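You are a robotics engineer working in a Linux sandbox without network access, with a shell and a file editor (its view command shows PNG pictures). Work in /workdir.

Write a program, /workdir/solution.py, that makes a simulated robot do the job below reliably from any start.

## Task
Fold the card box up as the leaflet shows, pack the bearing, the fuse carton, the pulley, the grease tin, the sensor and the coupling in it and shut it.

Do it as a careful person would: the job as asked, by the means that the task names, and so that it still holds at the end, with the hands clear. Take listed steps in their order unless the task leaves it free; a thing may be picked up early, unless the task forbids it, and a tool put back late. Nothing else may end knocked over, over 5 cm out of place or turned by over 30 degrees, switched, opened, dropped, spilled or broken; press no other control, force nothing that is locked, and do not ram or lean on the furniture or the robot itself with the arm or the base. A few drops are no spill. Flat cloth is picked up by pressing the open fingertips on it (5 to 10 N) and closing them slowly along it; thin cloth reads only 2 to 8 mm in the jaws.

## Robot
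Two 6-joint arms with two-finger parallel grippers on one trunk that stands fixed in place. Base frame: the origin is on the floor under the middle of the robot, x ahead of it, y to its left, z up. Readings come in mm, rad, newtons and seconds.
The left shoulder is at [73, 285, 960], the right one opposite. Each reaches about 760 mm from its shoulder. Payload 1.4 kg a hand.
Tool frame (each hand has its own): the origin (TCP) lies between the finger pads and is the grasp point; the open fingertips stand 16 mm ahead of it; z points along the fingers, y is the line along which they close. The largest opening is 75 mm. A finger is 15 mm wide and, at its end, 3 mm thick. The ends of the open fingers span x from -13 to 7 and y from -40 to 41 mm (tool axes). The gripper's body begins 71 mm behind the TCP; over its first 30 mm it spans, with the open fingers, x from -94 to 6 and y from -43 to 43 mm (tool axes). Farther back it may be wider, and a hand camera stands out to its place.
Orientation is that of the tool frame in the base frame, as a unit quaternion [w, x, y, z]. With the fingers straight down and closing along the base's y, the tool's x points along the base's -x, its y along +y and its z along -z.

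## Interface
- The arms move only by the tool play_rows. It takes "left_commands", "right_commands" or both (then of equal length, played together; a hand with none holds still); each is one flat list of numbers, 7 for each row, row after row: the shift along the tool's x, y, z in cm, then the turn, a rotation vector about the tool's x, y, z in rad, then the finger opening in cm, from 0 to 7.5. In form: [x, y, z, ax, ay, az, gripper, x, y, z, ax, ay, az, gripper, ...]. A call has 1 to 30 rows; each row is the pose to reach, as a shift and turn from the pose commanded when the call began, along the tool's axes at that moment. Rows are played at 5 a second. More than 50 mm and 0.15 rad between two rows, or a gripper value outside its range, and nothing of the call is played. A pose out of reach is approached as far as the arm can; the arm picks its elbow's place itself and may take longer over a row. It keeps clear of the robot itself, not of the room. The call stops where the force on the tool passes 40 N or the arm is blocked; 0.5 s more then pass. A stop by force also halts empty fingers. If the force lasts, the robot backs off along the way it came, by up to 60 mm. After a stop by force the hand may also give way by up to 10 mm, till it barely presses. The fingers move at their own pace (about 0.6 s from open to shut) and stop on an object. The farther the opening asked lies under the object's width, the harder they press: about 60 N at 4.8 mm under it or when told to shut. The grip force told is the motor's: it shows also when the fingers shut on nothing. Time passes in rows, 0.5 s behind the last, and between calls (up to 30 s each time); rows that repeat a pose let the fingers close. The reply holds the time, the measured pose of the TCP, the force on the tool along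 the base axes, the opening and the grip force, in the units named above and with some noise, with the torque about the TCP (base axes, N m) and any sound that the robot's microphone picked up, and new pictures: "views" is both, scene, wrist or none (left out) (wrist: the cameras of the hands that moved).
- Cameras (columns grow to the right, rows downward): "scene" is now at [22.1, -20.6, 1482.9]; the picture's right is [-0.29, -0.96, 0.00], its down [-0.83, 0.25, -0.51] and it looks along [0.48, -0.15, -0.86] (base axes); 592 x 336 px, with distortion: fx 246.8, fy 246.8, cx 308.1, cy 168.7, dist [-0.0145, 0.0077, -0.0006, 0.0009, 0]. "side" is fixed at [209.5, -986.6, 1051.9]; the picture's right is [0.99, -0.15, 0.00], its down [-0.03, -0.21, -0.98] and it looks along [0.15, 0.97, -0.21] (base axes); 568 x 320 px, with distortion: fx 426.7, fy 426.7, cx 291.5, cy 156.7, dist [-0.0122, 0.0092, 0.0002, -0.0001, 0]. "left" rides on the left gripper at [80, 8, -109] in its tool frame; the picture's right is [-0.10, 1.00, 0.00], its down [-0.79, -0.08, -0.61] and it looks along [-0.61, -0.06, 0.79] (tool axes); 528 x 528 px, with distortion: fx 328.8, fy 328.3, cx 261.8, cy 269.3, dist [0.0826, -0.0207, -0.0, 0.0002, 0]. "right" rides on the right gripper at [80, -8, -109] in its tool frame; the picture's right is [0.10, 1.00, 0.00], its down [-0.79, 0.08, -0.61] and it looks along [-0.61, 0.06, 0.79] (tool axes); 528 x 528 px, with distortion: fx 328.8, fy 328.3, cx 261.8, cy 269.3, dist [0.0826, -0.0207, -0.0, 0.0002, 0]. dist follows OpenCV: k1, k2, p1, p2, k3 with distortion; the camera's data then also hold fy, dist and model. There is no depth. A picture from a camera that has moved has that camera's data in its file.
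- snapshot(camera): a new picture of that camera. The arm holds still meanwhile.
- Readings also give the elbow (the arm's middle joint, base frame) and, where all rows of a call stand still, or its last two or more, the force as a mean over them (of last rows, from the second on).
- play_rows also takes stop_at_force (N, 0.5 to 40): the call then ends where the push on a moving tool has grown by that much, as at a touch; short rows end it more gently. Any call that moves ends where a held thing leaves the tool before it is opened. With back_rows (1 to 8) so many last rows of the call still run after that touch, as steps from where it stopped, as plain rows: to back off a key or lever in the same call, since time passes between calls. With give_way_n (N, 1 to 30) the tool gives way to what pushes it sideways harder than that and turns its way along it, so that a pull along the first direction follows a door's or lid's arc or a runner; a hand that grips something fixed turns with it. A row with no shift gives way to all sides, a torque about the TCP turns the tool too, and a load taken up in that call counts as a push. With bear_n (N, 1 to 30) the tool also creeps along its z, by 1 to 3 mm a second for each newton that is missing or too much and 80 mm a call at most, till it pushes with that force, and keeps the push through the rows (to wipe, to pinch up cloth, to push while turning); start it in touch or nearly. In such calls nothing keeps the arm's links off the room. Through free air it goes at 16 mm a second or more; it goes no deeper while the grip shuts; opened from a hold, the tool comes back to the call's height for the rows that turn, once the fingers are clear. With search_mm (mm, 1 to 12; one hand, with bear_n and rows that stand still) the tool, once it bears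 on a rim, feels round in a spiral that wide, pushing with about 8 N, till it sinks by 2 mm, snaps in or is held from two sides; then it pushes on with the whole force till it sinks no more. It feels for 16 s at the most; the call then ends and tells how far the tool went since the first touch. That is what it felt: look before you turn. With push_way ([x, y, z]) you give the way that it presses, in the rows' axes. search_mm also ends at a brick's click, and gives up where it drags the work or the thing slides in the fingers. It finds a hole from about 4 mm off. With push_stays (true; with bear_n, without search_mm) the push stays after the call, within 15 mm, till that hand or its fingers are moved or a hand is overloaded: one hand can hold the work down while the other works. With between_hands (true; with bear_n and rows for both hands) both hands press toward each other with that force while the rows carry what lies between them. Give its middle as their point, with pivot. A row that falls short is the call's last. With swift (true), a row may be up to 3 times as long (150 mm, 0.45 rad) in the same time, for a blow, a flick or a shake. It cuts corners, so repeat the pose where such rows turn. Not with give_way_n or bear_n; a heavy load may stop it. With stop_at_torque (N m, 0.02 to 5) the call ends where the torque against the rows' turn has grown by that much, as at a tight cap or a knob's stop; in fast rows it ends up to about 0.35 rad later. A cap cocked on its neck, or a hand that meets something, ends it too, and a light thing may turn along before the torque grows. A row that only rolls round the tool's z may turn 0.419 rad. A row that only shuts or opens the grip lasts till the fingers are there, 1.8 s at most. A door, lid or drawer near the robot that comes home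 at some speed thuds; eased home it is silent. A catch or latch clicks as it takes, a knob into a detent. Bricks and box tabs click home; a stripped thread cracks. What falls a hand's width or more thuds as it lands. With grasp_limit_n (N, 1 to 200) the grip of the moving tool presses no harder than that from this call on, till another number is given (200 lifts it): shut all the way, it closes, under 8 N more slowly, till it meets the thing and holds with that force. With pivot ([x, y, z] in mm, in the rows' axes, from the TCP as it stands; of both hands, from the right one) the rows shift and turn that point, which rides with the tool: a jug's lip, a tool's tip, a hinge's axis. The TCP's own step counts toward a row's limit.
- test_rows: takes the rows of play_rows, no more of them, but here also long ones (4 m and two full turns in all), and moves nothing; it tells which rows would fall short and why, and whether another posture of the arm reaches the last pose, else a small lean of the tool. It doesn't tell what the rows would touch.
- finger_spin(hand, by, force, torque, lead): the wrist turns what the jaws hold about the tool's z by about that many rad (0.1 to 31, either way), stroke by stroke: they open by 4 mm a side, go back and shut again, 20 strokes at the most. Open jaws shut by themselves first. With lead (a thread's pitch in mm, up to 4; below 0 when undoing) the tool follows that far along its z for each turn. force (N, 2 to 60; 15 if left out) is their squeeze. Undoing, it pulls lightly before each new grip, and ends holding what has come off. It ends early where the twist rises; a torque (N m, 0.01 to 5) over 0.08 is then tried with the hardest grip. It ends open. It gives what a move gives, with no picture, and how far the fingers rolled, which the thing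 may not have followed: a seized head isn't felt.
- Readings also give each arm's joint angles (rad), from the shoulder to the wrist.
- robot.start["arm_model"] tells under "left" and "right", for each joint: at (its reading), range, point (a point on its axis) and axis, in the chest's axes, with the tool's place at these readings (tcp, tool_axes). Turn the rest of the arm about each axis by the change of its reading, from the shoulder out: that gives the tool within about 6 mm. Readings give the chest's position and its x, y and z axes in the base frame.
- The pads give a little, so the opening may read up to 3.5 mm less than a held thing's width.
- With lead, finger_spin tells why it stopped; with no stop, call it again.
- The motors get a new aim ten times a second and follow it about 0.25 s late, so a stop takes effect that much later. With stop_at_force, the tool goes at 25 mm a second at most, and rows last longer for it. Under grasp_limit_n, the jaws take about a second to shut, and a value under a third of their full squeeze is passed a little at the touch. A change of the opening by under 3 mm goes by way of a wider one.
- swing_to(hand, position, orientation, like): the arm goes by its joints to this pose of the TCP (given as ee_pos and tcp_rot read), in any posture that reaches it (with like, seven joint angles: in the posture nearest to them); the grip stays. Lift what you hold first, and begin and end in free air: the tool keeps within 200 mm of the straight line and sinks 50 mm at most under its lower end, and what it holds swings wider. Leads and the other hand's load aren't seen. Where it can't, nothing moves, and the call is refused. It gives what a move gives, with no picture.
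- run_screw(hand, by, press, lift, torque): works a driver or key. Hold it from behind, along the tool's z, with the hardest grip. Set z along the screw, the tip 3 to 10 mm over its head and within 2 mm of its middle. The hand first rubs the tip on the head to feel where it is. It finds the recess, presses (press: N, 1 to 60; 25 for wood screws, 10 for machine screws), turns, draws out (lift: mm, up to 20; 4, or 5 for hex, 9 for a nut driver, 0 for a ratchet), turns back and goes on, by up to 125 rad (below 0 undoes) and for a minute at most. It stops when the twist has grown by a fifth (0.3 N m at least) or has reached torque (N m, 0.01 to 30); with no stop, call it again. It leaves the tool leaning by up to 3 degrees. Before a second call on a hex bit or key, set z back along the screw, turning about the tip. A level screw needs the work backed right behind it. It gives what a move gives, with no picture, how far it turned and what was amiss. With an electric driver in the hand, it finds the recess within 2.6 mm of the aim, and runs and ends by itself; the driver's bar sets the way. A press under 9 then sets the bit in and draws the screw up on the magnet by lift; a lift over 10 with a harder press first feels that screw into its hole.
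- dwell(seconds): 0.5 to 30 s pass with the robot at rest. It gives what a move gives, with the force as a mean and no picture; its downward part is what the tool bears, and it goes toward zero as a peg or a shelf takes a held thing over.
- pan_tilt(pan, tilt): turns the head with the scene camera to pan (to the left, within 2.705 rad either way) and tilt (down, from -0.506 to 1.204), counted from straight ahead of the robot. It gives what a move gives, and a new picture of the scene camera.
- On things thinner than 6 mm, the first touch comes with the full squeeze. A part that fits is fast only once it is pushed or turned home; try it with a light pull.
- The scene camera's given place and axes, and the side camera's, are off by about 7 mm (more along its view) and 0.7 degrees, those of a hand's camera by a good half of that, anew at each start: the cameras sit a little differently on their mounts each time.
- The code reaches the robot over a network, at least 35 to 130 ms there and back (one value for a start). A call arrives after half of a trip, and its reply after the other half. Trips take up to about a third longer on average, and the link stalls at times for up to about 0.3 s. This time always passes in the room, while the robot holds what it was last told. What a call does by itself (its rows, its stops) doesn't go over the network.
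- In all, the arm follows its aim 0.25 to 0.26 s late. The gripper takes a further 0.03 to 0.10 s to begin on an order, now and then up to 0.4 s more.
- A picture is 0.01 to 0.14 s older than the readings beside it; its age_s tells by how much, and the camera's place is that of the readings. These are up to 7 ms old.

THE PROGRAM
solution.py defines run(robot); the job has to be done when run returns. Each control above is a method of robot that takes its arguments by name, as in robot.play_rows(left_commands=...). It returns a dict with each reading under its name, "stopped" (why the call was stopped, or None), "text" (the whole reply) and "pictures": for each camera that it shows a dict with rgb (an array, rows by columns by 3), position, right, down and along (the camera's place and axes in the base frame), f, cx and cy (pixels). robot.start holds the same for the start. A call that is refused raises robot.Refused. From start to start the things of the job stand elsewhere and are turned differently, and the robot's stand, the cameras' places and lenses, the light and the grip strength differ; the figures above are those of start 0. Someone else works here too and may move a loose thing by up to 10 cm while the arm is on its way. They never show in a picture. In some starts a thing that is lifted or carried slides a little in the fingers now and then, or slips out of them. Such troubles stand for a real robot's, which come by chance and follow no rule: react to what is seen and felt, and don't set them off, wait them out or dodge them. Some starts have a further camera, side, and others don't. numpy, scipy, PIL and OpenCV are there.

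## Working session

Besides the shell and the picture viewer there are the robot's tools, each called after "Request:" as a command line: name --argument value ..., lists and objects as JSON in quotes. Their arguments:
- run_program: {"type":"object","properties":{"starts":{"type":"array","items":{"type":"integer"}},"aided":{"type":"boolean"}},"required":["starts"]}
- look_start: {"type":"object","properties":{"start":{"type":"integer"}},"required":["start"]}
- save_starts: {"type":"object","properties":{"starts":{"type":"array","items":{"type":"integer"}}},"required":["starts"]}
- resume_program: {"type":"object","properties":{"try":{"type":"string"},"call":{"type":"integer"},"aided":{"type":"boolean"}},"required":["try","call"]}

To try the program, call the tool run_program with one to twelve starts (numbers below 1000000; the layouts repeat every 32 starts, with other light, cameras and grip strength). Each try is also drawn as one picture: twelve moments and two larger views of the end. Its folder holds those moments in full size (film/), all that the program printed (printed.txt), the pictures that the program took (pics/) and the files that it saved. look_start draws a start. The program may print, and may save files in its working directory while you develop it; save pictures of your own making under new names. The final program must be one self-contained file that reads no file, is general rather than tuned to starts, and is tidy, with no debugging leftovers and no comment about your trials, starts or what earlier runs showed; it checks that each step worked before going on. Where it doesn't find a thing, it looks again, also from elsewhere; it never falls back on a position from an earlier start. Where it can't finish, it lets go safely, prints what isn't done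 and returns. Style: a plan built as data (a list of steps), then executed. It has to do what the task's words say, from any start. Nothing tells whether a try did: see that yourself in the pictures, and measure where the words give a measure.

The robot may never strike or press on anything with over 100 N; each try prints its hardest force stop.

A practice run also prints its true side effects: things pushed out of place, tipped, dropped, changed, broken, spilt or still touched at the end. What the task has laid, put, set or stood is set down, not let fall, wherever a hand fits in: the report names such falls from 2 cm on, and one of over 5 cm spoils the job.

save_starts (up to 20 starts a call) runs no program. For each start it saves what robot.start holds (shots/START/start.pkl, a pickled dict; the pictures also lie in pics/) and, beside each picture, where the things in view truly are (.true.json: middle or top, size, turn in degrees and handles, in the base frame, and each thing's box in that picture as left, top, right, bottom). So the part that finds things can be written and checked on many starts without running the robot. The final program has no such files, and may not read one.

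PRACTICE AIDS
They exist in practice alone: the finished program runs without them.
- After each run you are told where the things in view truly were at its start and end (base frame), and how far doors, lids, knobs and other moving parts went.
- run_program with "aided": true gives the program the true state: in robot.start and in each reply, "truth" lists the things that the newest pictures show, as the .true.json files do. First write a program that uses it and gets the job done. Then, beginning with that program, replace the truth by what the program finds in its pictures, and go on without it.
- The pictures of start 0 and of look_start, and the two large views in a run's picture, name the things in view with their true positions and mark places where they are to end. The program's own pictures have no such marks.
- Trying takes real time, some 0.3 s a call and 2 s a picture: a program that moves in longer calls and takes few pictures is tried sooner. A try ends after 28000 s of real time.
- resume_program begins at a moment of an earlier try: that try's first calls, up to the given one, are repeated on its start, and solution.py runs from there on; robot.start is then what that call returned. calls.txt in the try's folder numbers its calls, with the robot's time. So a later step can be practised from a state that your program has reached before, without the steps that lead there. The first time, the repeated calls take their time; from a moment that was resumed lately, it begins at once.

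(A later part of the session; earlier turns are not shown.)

```bash
cd /workdir && ls && wc -l src/*.py dev/*.py && cat runs/056_start30/printed.txt | head -120
```

```text
__pycache__
dev
pics
runs
shots
solution.py
src
start0
   162 src/a_math.py
   109 src/b_box.py
    56 src/c_shape.py
    93 src/d_move.py
   179 src/e_cell.py
   653 src/g_fold.py
    93 src/h_pack.py
    11 dev/an1.py
    13 dev/an2.py
    67 dev/base0.py
   195 dev/c_see0.py
    37 dev/cal1.py
   221 dev/e_exp.py
    46 dev/fake.py
    60 dev/flat.py
    19 dev/grip.py
     8 dev/lib.py
    17 dev/mont.py
    20 dev/ortho0.py
    27 dev/ortho1.py
    30 dev/stations.py
    31 dev/t_kin.py
    14 dev/tips.py
   111 dev/x_dev.py
  2272 total
> slide the box: left cost 0.25 p [-28 -72  32] z [ 26  -5 -97] x [-94  22 -26] 0.1s
 277 pinched left at [ -0.6 -72.2  31.9] err [-0.6  1.1  0.4] felt [-0.3  0.3  1.7] w 8.6 {back: 38} box [457, 167, 742] 30 0
 278 slid left at [-103.4  -47.2   32.3] err [-1.2 -0.5 -0.1] felt [0.1 0.2 0.5] w 8.6 {back: 38} box [421, 140, 742] -23 0
MARK 281 dragged t 977.5 {back: 38, tuck: 67} box [421, 140, 741] -23 0
> shut the lid: left cost 1.03 p [ 20 195  90] z [ 20  -7 -98] x [-92  33 -21] hold [-20 -70  35] [ 37  57 -73] [ 93 -23  30] -2 1.1s
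 287 over left at [ 19.3   0.1 153.4] err [-0.7  1.5 -2.1] felt [-0.1 -1.7  0.4] w 74.9 {lid: 22, tuck: 67} box [421, 138, 742] -23 0
 289 guide left at [ 20.7 -12.3 144.6] err [0.7 7.9 2.6] felt [ 0.  -2.7 -1.6] w 74.9 {lid: 12, tuck: 67} box [415, 127, 756] -26 11
      holder [  0.5 -13.4 -13.4]
 290 guide left at [ 20.7 -18.3 132.9] err [ 0.7 17.   9.5] felt [ 0.2 -4.  -3.7] w 74.9 {lid: 20, tuck: 66} box [414, 127, 753] -26 9
      holder [  0.3 -13.2 -13.1]
 291 guide left at [ 20.6 -22.3 119.4] err [ 0.6 22.1 14.2] felt [ 0.4 -4.3 -6.6] w 74.9 {lid: 29, tuck: 66} box [414, 126, 750] -25 6
      holder [  1.  -13.8 -12.7]
 292 guide left at [ 20.5 -26.3 110.1] err [ 0.5 25.1 19. ] felt [ 0.8 -4.  -9.3] w 74.9 {lid: 34, tuck: 66} box [413, 125, 748] -25 5
      holder [  1.9 -15.5 -12.9]
   !! 293 ['stopped in row 2 (left hand): the held thing left the tool; the commanded pose is now the measured one']
   stop: [('left', array([-0.5,  1.1,  1.6]), array([ -0.2,  -4.6, -13.2]), 53.3), ('right', array([ 0. , -1.5,  3.1]), array([ 0.1,  2.3, -1.5]), 24.7)]
 294 guide left at [ 34.1  -5.  119.3] err [14.1 35.6 26.3] felt [-0.4 -3.6 -7.7] w 54.0 {lid: 19, tuck: 82} box [418, 118, 748] -26 5
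      holder [  8.  -19.9 -11.8]
 295 guide left at [ 36.3   3.  119.6] err [16.3 38.5 25.7] felt [-0.7 -2.5 -7. ] w 46.1 {lid: 16, tuck: 85} box [418, 115, 746] -26 4
      holder [  8.4 -21.3 -11.7]
 296 guide left at [ 35.7  -3.  110.7] err [15.7 37.4 31.3] felt [-0.7 -2.3 -8.9] w 46.1 {lid: 23, tuck: 84} box [418, 114, 744] -26 2
      holder [  7.5 -21.8 -11.8]
 297 guide left at [ 34.2  -5.5 103.6] err [14.2 38.  35.3] felt [ -0.4  -1.9 -11.4] w 45.8 {lid: 28, tuck: 84} box [417, 113, 742] -26 1
      holder [  9.9 -22.6 -11.7]
 299 down left at [ 20.6 -26.9  88.1] err [ 0.6 34.2 20. ] felt [  1.7  -4.7 -10.9] w 74.9 {back: 36, lid: 78, tuck: 78} box [379, 71, 747] -27 3
   !! 300 ['stopped in row 4 (right hand): the held thing left the tool; the commanded pose is now the measured one']
   stop: [('left', array([ 1.8, -1.3,  1.6]), array([  2.2,  -5.7, -16.6]), 74.6)]
 301 down left at [ 20.7 -40.3  82.8] err [ 0.7 32.2 24.6] felt [  2.   -4.5 -14.8] w 74.9 {back: 36, lid: 78, tuck: 78} box [376, 61, 741] -29 0
 302 down left at [ 20.9 -40.6  82. ] err [ 0.9 32.4 33.5] felt [  3.1  -3.6 -19.8] w 74.9 {back: 36, lid: 78, tuck: 78} box [377, 60, 741] -29 0
 303 pressed left at [ 23.2 -41.5  78.9] err [ 3.2 31.4 30.4] felt [  2.6  -3.7 -18.5] w 74.9 {back: 32, lid: 83, tuck: 78} box [377, 59, 741] -30 0
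 304 leave left at [ 23.7 -41.5  80.3] err [ 3.7 31.4 29.9] felt [  2.2  -4.3 -13.2] w 74.9 {back: 32, lid: 83, tuck: 78} box [377, 59, 741] -30 0
 305 leave left at [ 27.  -45.8  82.1] err [ 7.  27.2 16.7] felt [ 0.3 -4.2 -6.7] w 74.9 {back: 33, lid: 83, tuck: 70} box [377, 56, 741] -31 0
 306 leave left at [ 23.1 -64.9 103.2] err [ 3.1  8.  -7.2] felt [-1.1 -1.1  4. ] w 74.9 {lid: 54, tuck: 68} box [377, 56, 742] -31 0
   drift: 307 left [  1.2  -1.7 -14. ]
   drift: 308 left [  1.2  -1.7 -14. ]
   drift: 309 right [-7.3 -5.2 47.1]
   drift: 310 right [-7.1 -5.5 47.2]
MARK 311 shut t 1046.8 {} box [533, -57, 749] -74 4
MARK 314 later t 1108.0 {} box [533, -57, 749] -74 4
```

```bash
cd /workdir && cat src/a_math.py src/b_box.py
```

```text
import re
from collections import namedtuple
from functools import partial
from itertools import product

import numpy as np
import cv2
from scipy.ndimage import gaussian_filter, gaussian_filter1d, map_coordinates
from scipy.spatial.distance import cdist
from scipy.spatial.transform import Rotation

HANDS = ('left', 'right')
OTHER = {'left': 'right', 'right': 'left'}
EX, EY, EZ = np.eye(3)
TIP = np.array([1.0, 0.0, 16.0])    # middle of the shut fingertips, tool frame (mm)
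DOWN = np.diag([-1.0, 1.0, -1.0])   # fingers down, camera toward the robot


class Trouble(Exception):
    """A step did not work and could not be put right."""


def vec(*v):
    """A vector, or an array of vectors where the parts are arrays."""
    return np.stack(np.broadcast_arrays(*v), -1).astype(float)


def col(a):
    return np.asarray(a, float)[..., None]


def unit(v):
    return v / np.linalg.norm(v, axis=-1, keepdims=True)


def dot(a, b):
    return (a * b).sum(-1)


def apply(R, v):
    return (R @ col(v))[..., 0]


def inv(R):
    return np.swapaxes(R, -1, -2)


def turn(w):
    """Rotation matrix of a rotation vector."""
    return cv2.Rodrigues(np.asarray(w, float))[0]


def rotvec(R):
    return Rotation.from_matrix(R).as_rotvec()


def about(axis, angle):
    """Rotation matrices about one axis (rad)."""
    x, y, z = axis
    K, a = np.array([[0, -z, y], [z, 0, -x], [-y, x, 0]]), col(col(angle))
    return np.eye(3) + np.sin(a) * K + (1 - np.cos(a)) * (K @ K)


def rx(deg):
    return about(EX, np.radians(deg))


def ry(deg):
    return about(EY, np.radians(deg))


def rz(deg):
    return about(EZ, np.radians(deg))


def sin(deg):
    return np.sin(np.radians(deg))


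def cos(deg):
    return np.cos(np.radians(deg))


def wrap(a):
    return (a + np.pi) % (2 * np.pi) - np.pi


def grid(*choices):
    """Every combination of the choices, as one flat array for each."""
    return [a.ravel() for a in np.meshgrid(*[np.array(c, float) for c in choices], indexing='ij')]


def aim(z, x):
    """Tool axes with the fingers along z and the camera side toward x."""
    z, x = np.broadcast_arrays(unit(z), x)
    x = unit(x - z * col(dot(x, z)))
    return np.stack([x, np.cross(z, x), z], -1)


class Kinematics:
    """Closed-form kinematics of one arm, with the link lengths taken from its arm model."""
    JOINTS = [0, 1, 3, 4, 5, 6]

    def __init__(self, start, hand):
        model = start['arm_model'][hand]
        self.side = 1.0 if hand == 'left' else -1.0
        self.limits = np.array(model['range'], float)[self.JOINTS]
        points = np.array(model['point'], float)[self.JOINTS] + start['chest position']
        axes = np.array(model['axis'], float)[self.JOINTS]
        tcp = np.array(model['tcp'], float) + start['chest position']
        R1, R2, R3, R4, _, R = self._frames(np.array(model['at'], float)[self.JOINTS])
        wrist = points[4] + axes[4] * dot(points[5] - points[4], axes[4])
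        self.foot = vec(points[0, 0], points[0, 1], points[1, 2])
        self.links = [Q.T @ d * vec(1, 0, 1) for Q, d in (
            (R1, points[1] - self.foot), (R2, points[2] - points[1]), (R3, points[3] - points[2]),
            (R4, wrist - points[3]), (R, tcp - wrist))]

    def _frames(self, q):
        q1, q2, q3, q4, q5, q6 = np.moveaxis(q, -1, 0)
        R1 = about(EZ, -self.side * q1)
        R2, R3, R4 = R1 @ about(EY, [q2, q2 + q3 - np.pi / 2, q2 + q3 + q4 - np.pi])
        R5 = R4 @ about(EX, self.side * (q5 - np.pi / 2))
        return R1, R2, R3, R4, R5, R5 @ about(EZ, self.side * q6) @ DOWN

    def chain(self, q):
        """TCP, tool axes, and a point and the direction of each joint axis."""
        R1, R2, R3, R4, R5, R = self._frames(q)
        steps = [Q @ link for Q, link in zip((R1, R2, R3, R4, R), self.links)]
        shoulder, elbow, knuckle, wrist, tcp = self.foot + np.cumsum(steps, 0)
        points = [self.foot + 0 * tcp, shoulder, elbow, knuckle, wrist, wrist]
        axes = [-self.side * R1[..., 2], R1[..., 1], R1[..., 1], R1[..., 1], self.side * R4[..., 0], self.side * R5[..., 2]]
        return tcp, R, np.stack(points, -2), np.stack(axes, -2)

    def forward(self, q):
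        return self.chain(q)[:2]

    def levers(self, q, point=TIP):
        """How a point of the tool moves with each joint (one row for each)."""
        tcp, R, points, axes = self.chain(q)
        return np.cross(axes, (tcp + R @ point)[..., None, :] - points)

    def margin(self, q):
        return np.minimum(q - self.limits[:, 0], self.limits[:, 1] - q).min(-1)

    def inverse(self, p, R):
        """Joint angles for a TCP pose, and how far inside their ranges they are (below 0: out of reach)."""
        offset, upper, fore, neck, tool = self.links
        x, y, z = np.moveaxis(p - R @ tool - self.foot, -1, 0)
        heading = np.arctan2(y, x)
        M = about(EZ, -heading) @ R @ DOWN
        pitch = np.arctan2(M[..., 0, 2], M[..., 2, 2])
        lean = -np.arcsin(np.clip(M[..., 1, 2], -1, 1))
        roll = np.arctan2(M[..., 1, 0], M[..., 1, 1])
        d = vec(np.hypot(x, y), 0, z) - offset - about(EY, pitch) @ neck
        a, b, c = np.linalg.norm(upper), np.linalg.norm(fore), np.linalg.norm(d, axis=-1)
        spare = (a + b - c - 4) / 100
        c = np.clip(c, abs(a - b) + 1, a + b - 1e-3)
        slope = lambda v: np.arctan2(v[..., 0], v[..., 2])
        q2 = slope(d) - np.arccos((a * a + c * c - b * b) / (2 * a * c)) - slope(upper)
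        q3 = wrap(slope(unit(d) * col(c) - about(EY, q2) @ upper) - slope(fore) - q2) + np.pi / 2
        q = vec(-self.side * heading, q2, q3, wrap(pitch + np.pi - q2 - q3), self.side * lean + np.pi / 2, self.side * roll)
        return q, np.minimum(spare, self.margin(q))


# ---------------------------------------------------------------------------------------------
# The card box. Box frame: origin on the table under the middle of the base, x to the box's
# right, y toward its lid, z up. Outlines are those of the flat blank (mm, anticlockwise).
# ---------------------------------------------------------------------------------------------
CARD = 3.0
TABLE = 740.0


def mirrored(outline):
    return [(-x, y) for x, y in outline[::-1]]


def symmetric(half):
    return half + mirrored(half)


SIDE = [(91.5, -73), (140.7, -73), (140.7, 73), (91.5, 73)]
FRONT_EAR = [(95, -73), (95, -133), (129, -133), (138.5, -112), (138.5, -73)]
BACK_EAR = [(95.5, 73), (138.5, 73), (138.5, 112), (130, 131), (95.5, 131)]
WING = [(88, 132), (95, 133.5), (105, 139), (118, 158), (128, 178), (128, 247), (88, 264.4)]
# name: (parent, point on the crease, axis that the fold turns about, outline)
PANELS = {
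    'base': (None, None, None, symmetric([(91.5, -76.5), (91.5, 76.5)])),
    'side_r': ('base', (91.5, 0), -EY, SIDE),
    'side_l': ('base', (-91.5, 0), EY, mirrored(SIDE)),
    'ear_fr': ('side_r', (0, -73), -EX, FRONT_EAR),
    'ear_fl': ('side_l', (0, -73), -EX, mirrored(FRONT_EAR)),
    'ear_br': ('side_r', (0, 73), EX, BACK_EAR),
    'ear_bl': ('side_l', (0, 73), EX, mirrored(BACK_EAR)),
    'front': ('base', (0, -76.5), -EX, symmetric([(93, -125.7), (93, -76.5)])),
    'top': ('front', (0, -125.7), -EX, symmetric([(89.5, -132.5), (89.5, -125.7)])),
    'inner': ('top', (0, -132.5), -EX, symmetric([(86.5, -177.7), (89.3, -132.5)])),
    'back': ('base', (0, 76.5), EX, symmetric([(92, 76.5), (92, 125.7)])),
    'lid': ('back', (0, 125.7), EX, symmetric([(88, 125.7), (88, 270)])),
    'wing_r': ('lid', (88, 0), -EY, WING),
    'wing_l': ('lid', (-88, 0), EY, mirrored(WING)),
    'tuck': ('lid', (0, 270), EX, symmetric([(82.5, 270), (71, 312)])),
}
NAMES = list(PANELS)
FOLDS = NAMES[1:]
TABS = [(35, -181), (65, -181)]
SLOT = [(33, -67.3), (69, -67.3), (69, -72.3), (33, -72.3)]


def panel_poses(angles):
    """(R, t) of every panel in the box frame, for fold angles in degrees (0 where not given)."""
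    poses = {'base': (np.eye(3), np.zeros(3))}
    for name in FOLDS:
        parent, point, axis, _ = PANELS[name]
        R, t = poses[parent]
        Q, c = turn(axis * np.radians(angles.get(name, 0.0))), vec(*point, CARD / 2)
        poses[name] = (R @ Q, t + R @ (c - Q @ c))
    return poses


def on_panel(name, angles, x, y, z=CARD / 2):
    """Where the point (x, y, z) of the flat blank lies once it is folded."""
    R, t = panel_poses(angles)[name]
    return R @ vec(x, y, z) + t


def carried_by(fold):
    """The panels that move when this crease is folded."""
    names = [fold]
    for name in FOLDS:
        if PANELS[name][0] in names:
            names.append(name)
    return names


BOUNDS = np.array([[[*np.min(o, 0), 0], [*np.max(o, 0), CARD]] for *_, o in PANELS.values()])


def block_gaps(centres, low, high):
    """Distance of points from a block; below 0 inside it."""
    d = np.maximum(low - centres, centres - high)
    return np.sqrt(np.square(np.maximum(d, 0)).sum(-1)) + np.minimum(d.max(-1), 0)


def card_gap(balls, angles, touching=(), fingers=0):
    """Least distance of spheres (box frame) from the card; the first few may touch the panels named."""
    least = np.full(balls.shape[:-2], np.inf)
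    for bounds, (name, (R, t)) in zip(BOUNDS, panel_poses(angles).items()):
        part = balls[..., fingers if name in touching else 0:, :]
        least = np.minimum(least, (block_gaps((part[..., :3] - t) @ R, *bounds) - part[..., 3]).min(-1))
    return least


class Crease:
    """One crease in the box frame, as the folds before it have placed it."""

    def __init__(self, fold, angles):
        parent, point, axis, outline = PANELS[fold]
        R, t = panel_poses(angles)[parent]
        self.origin, self.axis, self.up = R @ vec(*point, CARD / 2) + t, R @ axis, R[:, 2]
        self.out = np.cross(self.up, self.axis)
        self.along = R @ np.abs(axis)

    def way(self, angle):
        """The direction in which the panel stands from its crease at that angle."""
        return self.out * col(cos(angle)) + self.up * col(sin(angle))

    def at(self, angle, radius, place):
        return self.origin + col(radius) * self.way(angle) + col(place) * self.along

    def angle(self, p):
        return np.degrees(np.arctan2((p - self.origin) @ self.up, (p - self.origin) @ self.out))
```

```bash
cd /workdir && cat src/c_shape.py src/d_move.py src/e_cell.py
```

```text
# ---------------------------------------------------------------------------------------------
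# The robot's shape, as spheres (x, y, z, radius)
# ---------------------------------------------------------------------------------------------
def _finger():
    """One finger, a flat fin; y counts outward from its pad."""
    balls = []
    for height, reach, thick in ((1.5, 3, 3), (7, 10, 4), (14, 17, 5), (22, 26, 6.5), (31, 36, 8.5),
                                 (42, 48, 12), (54, 70, 16), (67, 86, 22)):
        for x in np.linspace(6.5 - thick / 2, -reach, 2 + int(reach / max(thick, 9))):
            balls.append((x, thick / 2, TIP[2] - height, thick / 2))
    return np.array(balls)


FINGER = _finger()
PALM = np.array([(x, y, -81, 15) for x in (-82, -57, -32, -7) for y in (-31, -10, 10, 31)]
                + [(-44, 0, z, 31) for z in (-100, -125, -150, -175)] + [(-84, 0, -95, 18)]
                + [(x, 0, -109, 9) for x in (0, 20, 40, 60)] + [(84, 0, -113, 22)], float)
PLATE = (vec(-100, -460, 838), vec(172, 460, 895))   # the slab that the arms stand on


def placed(balls, p, R):
    """Spheres moved by one pose, or by each of many."""
    centres = balls[..., :3] @ inv(R) + p[..., None, :]
    return np.concatenate([centres, np.broadcast_to(balls[..., 3:], (*centres.shape[:-1], 1))], -1)


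def fingers(width):
    finger = FINGER + [0, width / 2, 0, 0]
    return np.vstack([finger, finger * [1, -1, 1, 1]])


def body(kin, q, width):
    """Spheres of a whole arm: the fingers first, then the rest of the hand, the wrist and the links."""
    p, R, points, axes = kin.chain(q)
    _, shoulder, elbow, knuckle, wrist, _ = np.moveaxis(points, -2, 0)
    out = kin.side * axes[..., 4, :]
    arm = [(wrist, 38), (wrist + 42 * out, 37), (wrist + 78 * out, 37), (knuckle, 46), (elbow, 62)]
    arm += [(knuckle + (elbow - knuckle) * t, 44) for t in (.15, .3, .45, .6, .8)]
    arm += [(elbow + (shoulder - elbow) * t, 46) for t in (.25, .5, .75, 1)]
    arm = np.stack([vec(*np.moveaxis(centre, -1, 0), radius) for centre, radius in arm], -2)
    return np.concatenate([placed(np.vstack([fingers(width), PALM]), p, R), arm], -2)


def thinned(balls):
    """One flat list of spheres, without those that nearly repeat another."""
    balls = balls.reshape(-1, 4)
    cells = np.round(balls / vec(*[np.maximum(balls[:, 3] / 3, 6)] * 3, 3))
    return balls[np.unique(cells, axis=0, return_index=True)[1]]


def gap(balls, others):
    """Least distance of a set of spheres, or of each of many sets, from a list of others."""
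    flat = balls.reshape(-1, 4)
    return ((cdist(flat[:, :3], others[:, :3]) - others[:, 3]).min(1) - flat[:, 3]).reshape(balls.shape[:-1]).min(-1)


# ---------------------------------------------------------------------------------------------
# Moving the arms
# ---------------------------------------------------------------------------------------------
FRICTION = vec(.004, .013, .008, .009, .009, .009)   # how far each joint trails its command (rad)
STIFFNESS = vec(80, 80, 80, 10, 10, 10) * 1000       # N mm / rad
LAG = 138.                                           # mm between command and tool at which the arm counts as blocked
Way = namedtuple('Way', 'p R grip force folds pace', defaults=(np.zeros(3), {}, 25.))
Way.__doc__ = """A waypoint in the box frame: fingertips, tool axes, opening, force to exert, folds by then, mm a row."""


def pick(way, i):
    """Some of the candidates that a waypoint holds side by side."""
    one = lambda a, rank: a[i] if a.ndim > rank else a
    return way._replace(p=one(way.p, 1), R=one(way.R, 2), force=one(way.force, 1))


class Arm:
    """What one arm was told and where it got to. Poses are those of the fingertips, as they truly lie."""

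    def __init__(self, hand, world, reading):
        self.hand, self.world, self.kin = hand, world, world.kin[hand]
        self.read(reading)
        self.told = self.q.copy()       # the commanded joint angles
        self.goal = self.q.copy()       # the joint angles that the command is meant to bring about
        self.lead = np.zeros(6)         # the part of the command that overcomes friction
        self.push = np.zeros(6)         # the part that overcomes a load
        self.grip = self.width

    def read(self, reading):
        get = lambda name: reading[f'{self.hand}_{name}']
        q = np.array(get('joint angles'), float)[self.kin.JOINTS]
        J = self.kin.levers(q, np.zeros(3))
        self.q = q + J @ np.linalg.solve(J.T @ J + 1e4 * np.eye(3), get('ee_pos') - self.kin.forward(q)[0])
        self.width, self.force = float(get('grip_width')), np.array(get('wrist_force'), float)

    @property
    def slack(self):
        return np.tanh((self.told - self.q) / .004)

    def true(self, q, slack=0.0):
        p, R = self.kin.forward(q + self.world.x[OFFSET[self.hand]] - PLAY * slack)
        return p + R @ TIP, R

    @property
    def pose(self):
        return self.true(self.q, self.slack)

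    @property
    def aimed(self):
        return self.true(self.goal, self.lead / FRICTION)

    def joints(self, p, R):
        """Motor angles that put the fingertips at a pose, and their margin to the joints' ends."""
        q, margin = self.kin.inverse(p - R @ TIP, R)
        motor = q - self.world.x[OFFSET[self.hand]]
        return motor, np.minimum(margin + .05, self.kin.margin(motor))

    def bend(self, q, force):
        """How far the joints give when the fingertips exert a force."""
        return apply(self.kin.levers(q), force) / STIFFNESS

    def lag(self, q, push):
        """How far the command lies from the tool under a push."""
        return np.linalg.norm(self.kin.forward(q + push)[0] - self.kin.forward(q)[0], axis=-1) + 1e-6

    def body(self, q=None, grip=None):
        return body(self.kin, (self.goal if q is None else q) + self.world.x[OFFSET[self.hand]], self.grip if grip is None else grip)

    def command(self, goal, push):
        """The joint command for the next goal, each joint led by its friction."""
        self.lead = np.clip(self.lead + 12 * (goal + PLAY * self.lead / FRICTION - self.goal), -FRICTION, FRICTION)
        self.goal, self.push = goal + PLAY * self.lead / FRICTION, push
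        return np.clip(self.goal + self.lead + push, self.kin.limits[:, 0] + .01, self.kin.limits[:, 1] - .01)

    def rows_needed(self, a, b, shift, angle):
        (p0, R0), (p1, R1) = self.kin.forward(a), self.kin.forward(b)
        return int(max(1, np.ceil(np.linalg.norm(p1 - p0) / shift), np.ceil(np.linalg.norm(rotvec(R0.T @ R1)) / angle)))

    def rows(self, commands):
        """Rows for play_rows from joint commands, each with the opening as its seventh number."""
        p0, R0 = self.kin.forward(self.told)
        out = []
        for command in commands:
            p, R = self.kin.forward(command[:6])
            out += [*(R0.T @ (p - p0) / 10), *rotvec(R0.T @ R), np.clip(command[6] / 10, 0, 7.5)]
        self.told, self.grip = commands[-1][:6], commands[-1][6]
        return [float(v) for v in out]

    def relax(self):
        """Take the measured pose for the commanded one."""
        self.told, self.goal, self.lead, self.push = self.q.copy(), self.q.copy(), np.zeros(6), np.zeros(6)


class Cell:
    """The robot at its table: calls, motions, and what is clear of what."""

    def __init__(self, robot):
        self.robot, self.reply = robot, robot.start
        self.world = World({hand: Kinematics(robot.start, hand) for hand in HANDS})
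        self.arms = {hand: Arm(hand, self.world, robot.start) for hand in HANDS}
        self.obstacles = np.array([[0, 0, -1e4, 1.]])   # spheres over the tray and the leaflet
        self.heard = ''

    def call(self, name, **arguments):
        self.reply = getattr(self.robot, name)(**arguments)
        if 'time_s' in self.reply:
            for arm in self.arms.values():
                arm.read(self.reply)
        self.heard += ' '.join(line for line in self.reply['text'].splitlines() if line.startswith('heard'))
        return self.reply

    def wait(self, seconds):
        for left in np.arange(seconds, 0, -30):
            self.call('dwell', seconds=float(np.clip(left, .5, 30)))

    def to_base(self, p, R):
        Rb, tb = self.world.box()
        return p @ Rb.T + tb, Rb @ R

    def to_box(self, p, R):
        Rb, tb = self.world.box()
        return (p - tb) @ Rb, Rb.T @ R

    def at(self, hand):
        return self.to_box(*self.arms[hand].pose)

    def here(self, hand):
        """The waypoint that a hand was last sent to."""
        return Way(*self.to_box(*self.arms[hand].aimed), self.arms[hand].grip)

    def play(self, tracks, swift=False, **options):
        """Play, for each hand, a list of (joint goal, joint push, opening); all lists equally long."""
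        arms = [self.arms[hand] for hand in tracks]
        todo = [np.array([np.r_[arm.command(goal, push), grip] for arm, (goal, push, grip) in zip(arms, row)]) for row in zip(*tracks.values())]
        limits = (125, .39) if swift else (42, .13)
        if swift:
            options['swift'] = True
        for _ in range(40):
            rows = [np.array([np.r_[arm.told, arm.grip] for arm in arms])]
            for row in todo:
                n = max(arm.rows_needed(a[:6], b[:6], *limits) for arm, a, b in zip(arms, rows[-1], row))
                rows += list(np.linspace(rows[-1], row, n + 1)[1:])
            now, todo = np.array(rows[1:31]), rows[31:]
            reply = self.call('play_rows', **options, **{f'{arm.hand}_commands': arm.rows(now[:, i]) for i, arm in enumerate(arms)})
            if reply['stopped'] and 'held thing left' in reply['stopped']:
                todo = rows[int(re.search(r'row (\d+)', reply['text'])[1]):]
                self.stopped(arms)
                for arm in arms:
                    arm.told = arm.q.copy()
            elif reply['stopped'] or 'out of reach' in reply['text']:
                for arm in arms:
                    arm.relax()
                raise Trouble(reply['stopped'] or 'a pose was out of reach')
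            if not todo:
                break

    def move(self, ways, **options):
        """Lead the fingertips in straight lines through waypoints, given for each hand."""
        tracks = {hand: [] for hand in ways}
        last = {hand: (*self.arms[hand].aimed, self.arms[hand].push, self.arms[hand].grip) for hand in ways}
        for row in zip(*ways.values()):
            new, n = {}, 1
            for hand, way in zip(ways, row):
                arm, (p0, R0, push0, grip0) = self.arms[hand], last[hand]
                p, R = self.to_base(way.p, way.R)
                push = arm.bend(arm.joints(p, R)[0], self.world.box()[0] @ way.force)
                new[hand] = p, R, push, way.grip
                n = max(n, np.linalg.norm(p - p0) / way.pace, np.linalg.norm(rotvec(R0.T @ R)) / .11,
                        np.abs(push - push0).max() / .07, abs(way.grip - grip0) / 25)
            for t, hand in product(np.linspace(0, 1, int(np.ceil(n)) + 1)[1:], ways):
                (p0, R0, push0, grip0), (p, R, push, grip) = last[hand], new[hand]
                q, margin = self.arms[hand].joints(p0 + t * (p - p0), R0 @ turn(t * rotvec(R0.T @ R)))
                if margin < 0:
                    raise Trouble(f'the {hand} hand cannot reach')
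                tracks[hand].append((q, push0 + t * (push - push0), grip0 + t * (grip - grip0)))
            last = new
        self.play(tracks, **options)

    def room(self, balls):
        """Clearance of an arm's spheres from the table, the robot's slab, the tray and the leaflet."""
        upper, moving = balls[..., 2 * len(FINGER):-4, :], balls[..., :-4, :]
        return np.min([(upper[..., 2] - upper[..., 3]).min(-1) - TABLE, gap(balls, self.obstacles),
                       (block_gaps(moving[..., :3], *PLATE) - moving[..., 3]).min(-1)], 0)

    def card_room(self, balls, folds={}, touching=()):
        """Clearance of an arm's spheres from the card; the fingers may touch the panels named."""
        Rb, tb = self.world.box()
        return card_gap(placed(balls[..., :-4, :], -tb @ Rb, Rb.T), {**self.world.angles(), **folds}, touching, 2 * len(FINGER))

    def solve(self, hand, ways):
        """Joint goals and pushes for each waypoint of many candidates, and the strain on the arm (inf: no go)."""
        arm, Rb = self.arms[hand], self.world.box()[0]
        p, R, force = (np.array([part + 0 * like for part in parts]) for parts, like in zip(
            zip(*[(way.p, way.R, way.force) for way in ways]), (ways[0].R[..., 0], ways[0].R, ways[0].R[..., 0])))
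        q, margin = arm.joints(*self.to_base(p, R))
        push = arm.bend(q, force @ Rb.T)
        margin = np.minimum(margin, arm.kin.inverse(*arm.kin.forward(q + push))[1] + .04).min(0)
        lag = arm.lag(q, push).max(0)
        return q, push, np.where((margin > .06) & (lag < LAG), np.maximum(.06 / np.abs(margin), lag / 90), np.inf)

    def clear(self, hand, ways, q, touching, margin=3.):
        """Which of many candidates keep clear of the room and the card at every waypoint."""
        alive = np.arange(q.shape[1])
        for i in np.argsort(np.arange(len(ways)) % 4, kind='stable'):
            balls = self.arms[hand].body(q[i, alive], ways[i].grip)
            alive = alive[(self.room(balls) > 8) & (ways[i].folds is None or self.card_room(balls, ways[i].folds, touching) > margin)]
            if not len(alive):
                break
        return np.isin(np.arange(q.shape[1]), alive)

    def route(self, hand, target, grip, load):
        """Joint angles that lead an arm through free air to the target ones."""
        arm, other = self.arms[hand], self.arms[OTHER[hand]].body()

        def clearance(q):
            balls = arm.body(q, max(grip, arm.width))
            if load is not None:
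                balls = np.concatenate([placed(load, arm.true(q)[0] - 8 * EZ, np.eye(3)), balls], -2)
            low = (balls[..., :-4, 2] - balls[..., :-4, 3]).min(-1) - TABLE
            return np.min([self.room(balls), self.card_room(balls), gap(balls, other) - 5, low], 0)

        def lifted(q, height, back):
            p, R = arm.true(q)
            p = vec(*p[:2], max(p[2], TABLE + height)) + back * unit((arm.kin.foot - p) * [1, 1, 0] + 300 * arm.kin.side * EY)
            for tilt in range(0, 60, 10):
                q, margin = arm.joints(p, turn(np.radians(tilt) * unit(np.cross(p - arm.kin.foot, EZ))) @ R)
                if margin > .05:
                    break
            return np.clip(q, arm.kin.limits[:, 0] + .05, arm.kin.limits[:, 1] - .05)

        ends = min(clearance(arm.goal), 14) - 2, min(clearance(target), 14) - 2
        detours = [[]] + [[lifted(q, height, back) for q in (arm.goal, target)][part]
                          for back in (0, 80) for height in (90, 160, 260) for part in (slice(1, 2), slice(0, 1), slice(0, 2))]
        detours += [[lifted(arm.goal, height, 0), self.parked(hand), lifted(target, height, 0)] for height in (120, 260)]
        for detour in detours:
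            stops, track = [arm.goal, *detour, target], []
            for a, b in zip(stops, stops[1:]):
                track += list(np.linspace(a, b, max(arm.rows_needed(a, b, 18, .1), int(np.abs(b - a).max() / .1)) + 1)[1:])
            ramp = 2 * np.arange(len(track))
            if (clearance(np.array(track)) > np.minimum(12, np.minimum(ends[0] + ramp, ends[1] + ramp[::-1]))).all():
                return track
        raise Trouble(f'no free way for the {hand} hand')

    def travel(self, hand, target, grip, load=None):
        """Go through free air, quickly but with a soft start and stop."""
        arm = self.arms[hand]
        track = np.array([arm.goal, *self.route(hand, target, grip, load)])
        t = np.linspace(0, 1, int(np.ceil(len(track) / (2.4 if load is None else 1.4))) + 2)[1:]
        places = (t - .12 * np.sin(2 * np.pi * t)) * (len(track) - 1)
        goals = np.array([np.interp(places, np.arange(len(track)), joint) for joint in track.T]).T
        self.play({hand: [(q, np.zeros(6), grip) for q in goals]}, swift=True)
        if arm.lag(arm.q, arm.goal - arm.q) > 5:
            self.drifted(arm)
            self.wait(1)
            self.drifted(arm)

    def joints(self, hand, way):
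        return self.arms[hand].joints(*self.to_base(way.p, way.R))[0]

    def reach(self, hand, way):
        self.travel(hand, self.joints(hand, way), way.grip)

    def parked(self, hand):
        side = self.arms[hand].kin.side
        return self.arms[hand].joints(vec(250, 440 * side, 990), rz(35 * side) @ DOWN)[0]

    def park(self, *hands):
        for hand in hands:
            if np.abs(self.arms[hand].goal - self.parked(hand)).max() > .05:
                self.travel(hand, self.parked(hand), self.arms[hand].grip)
```

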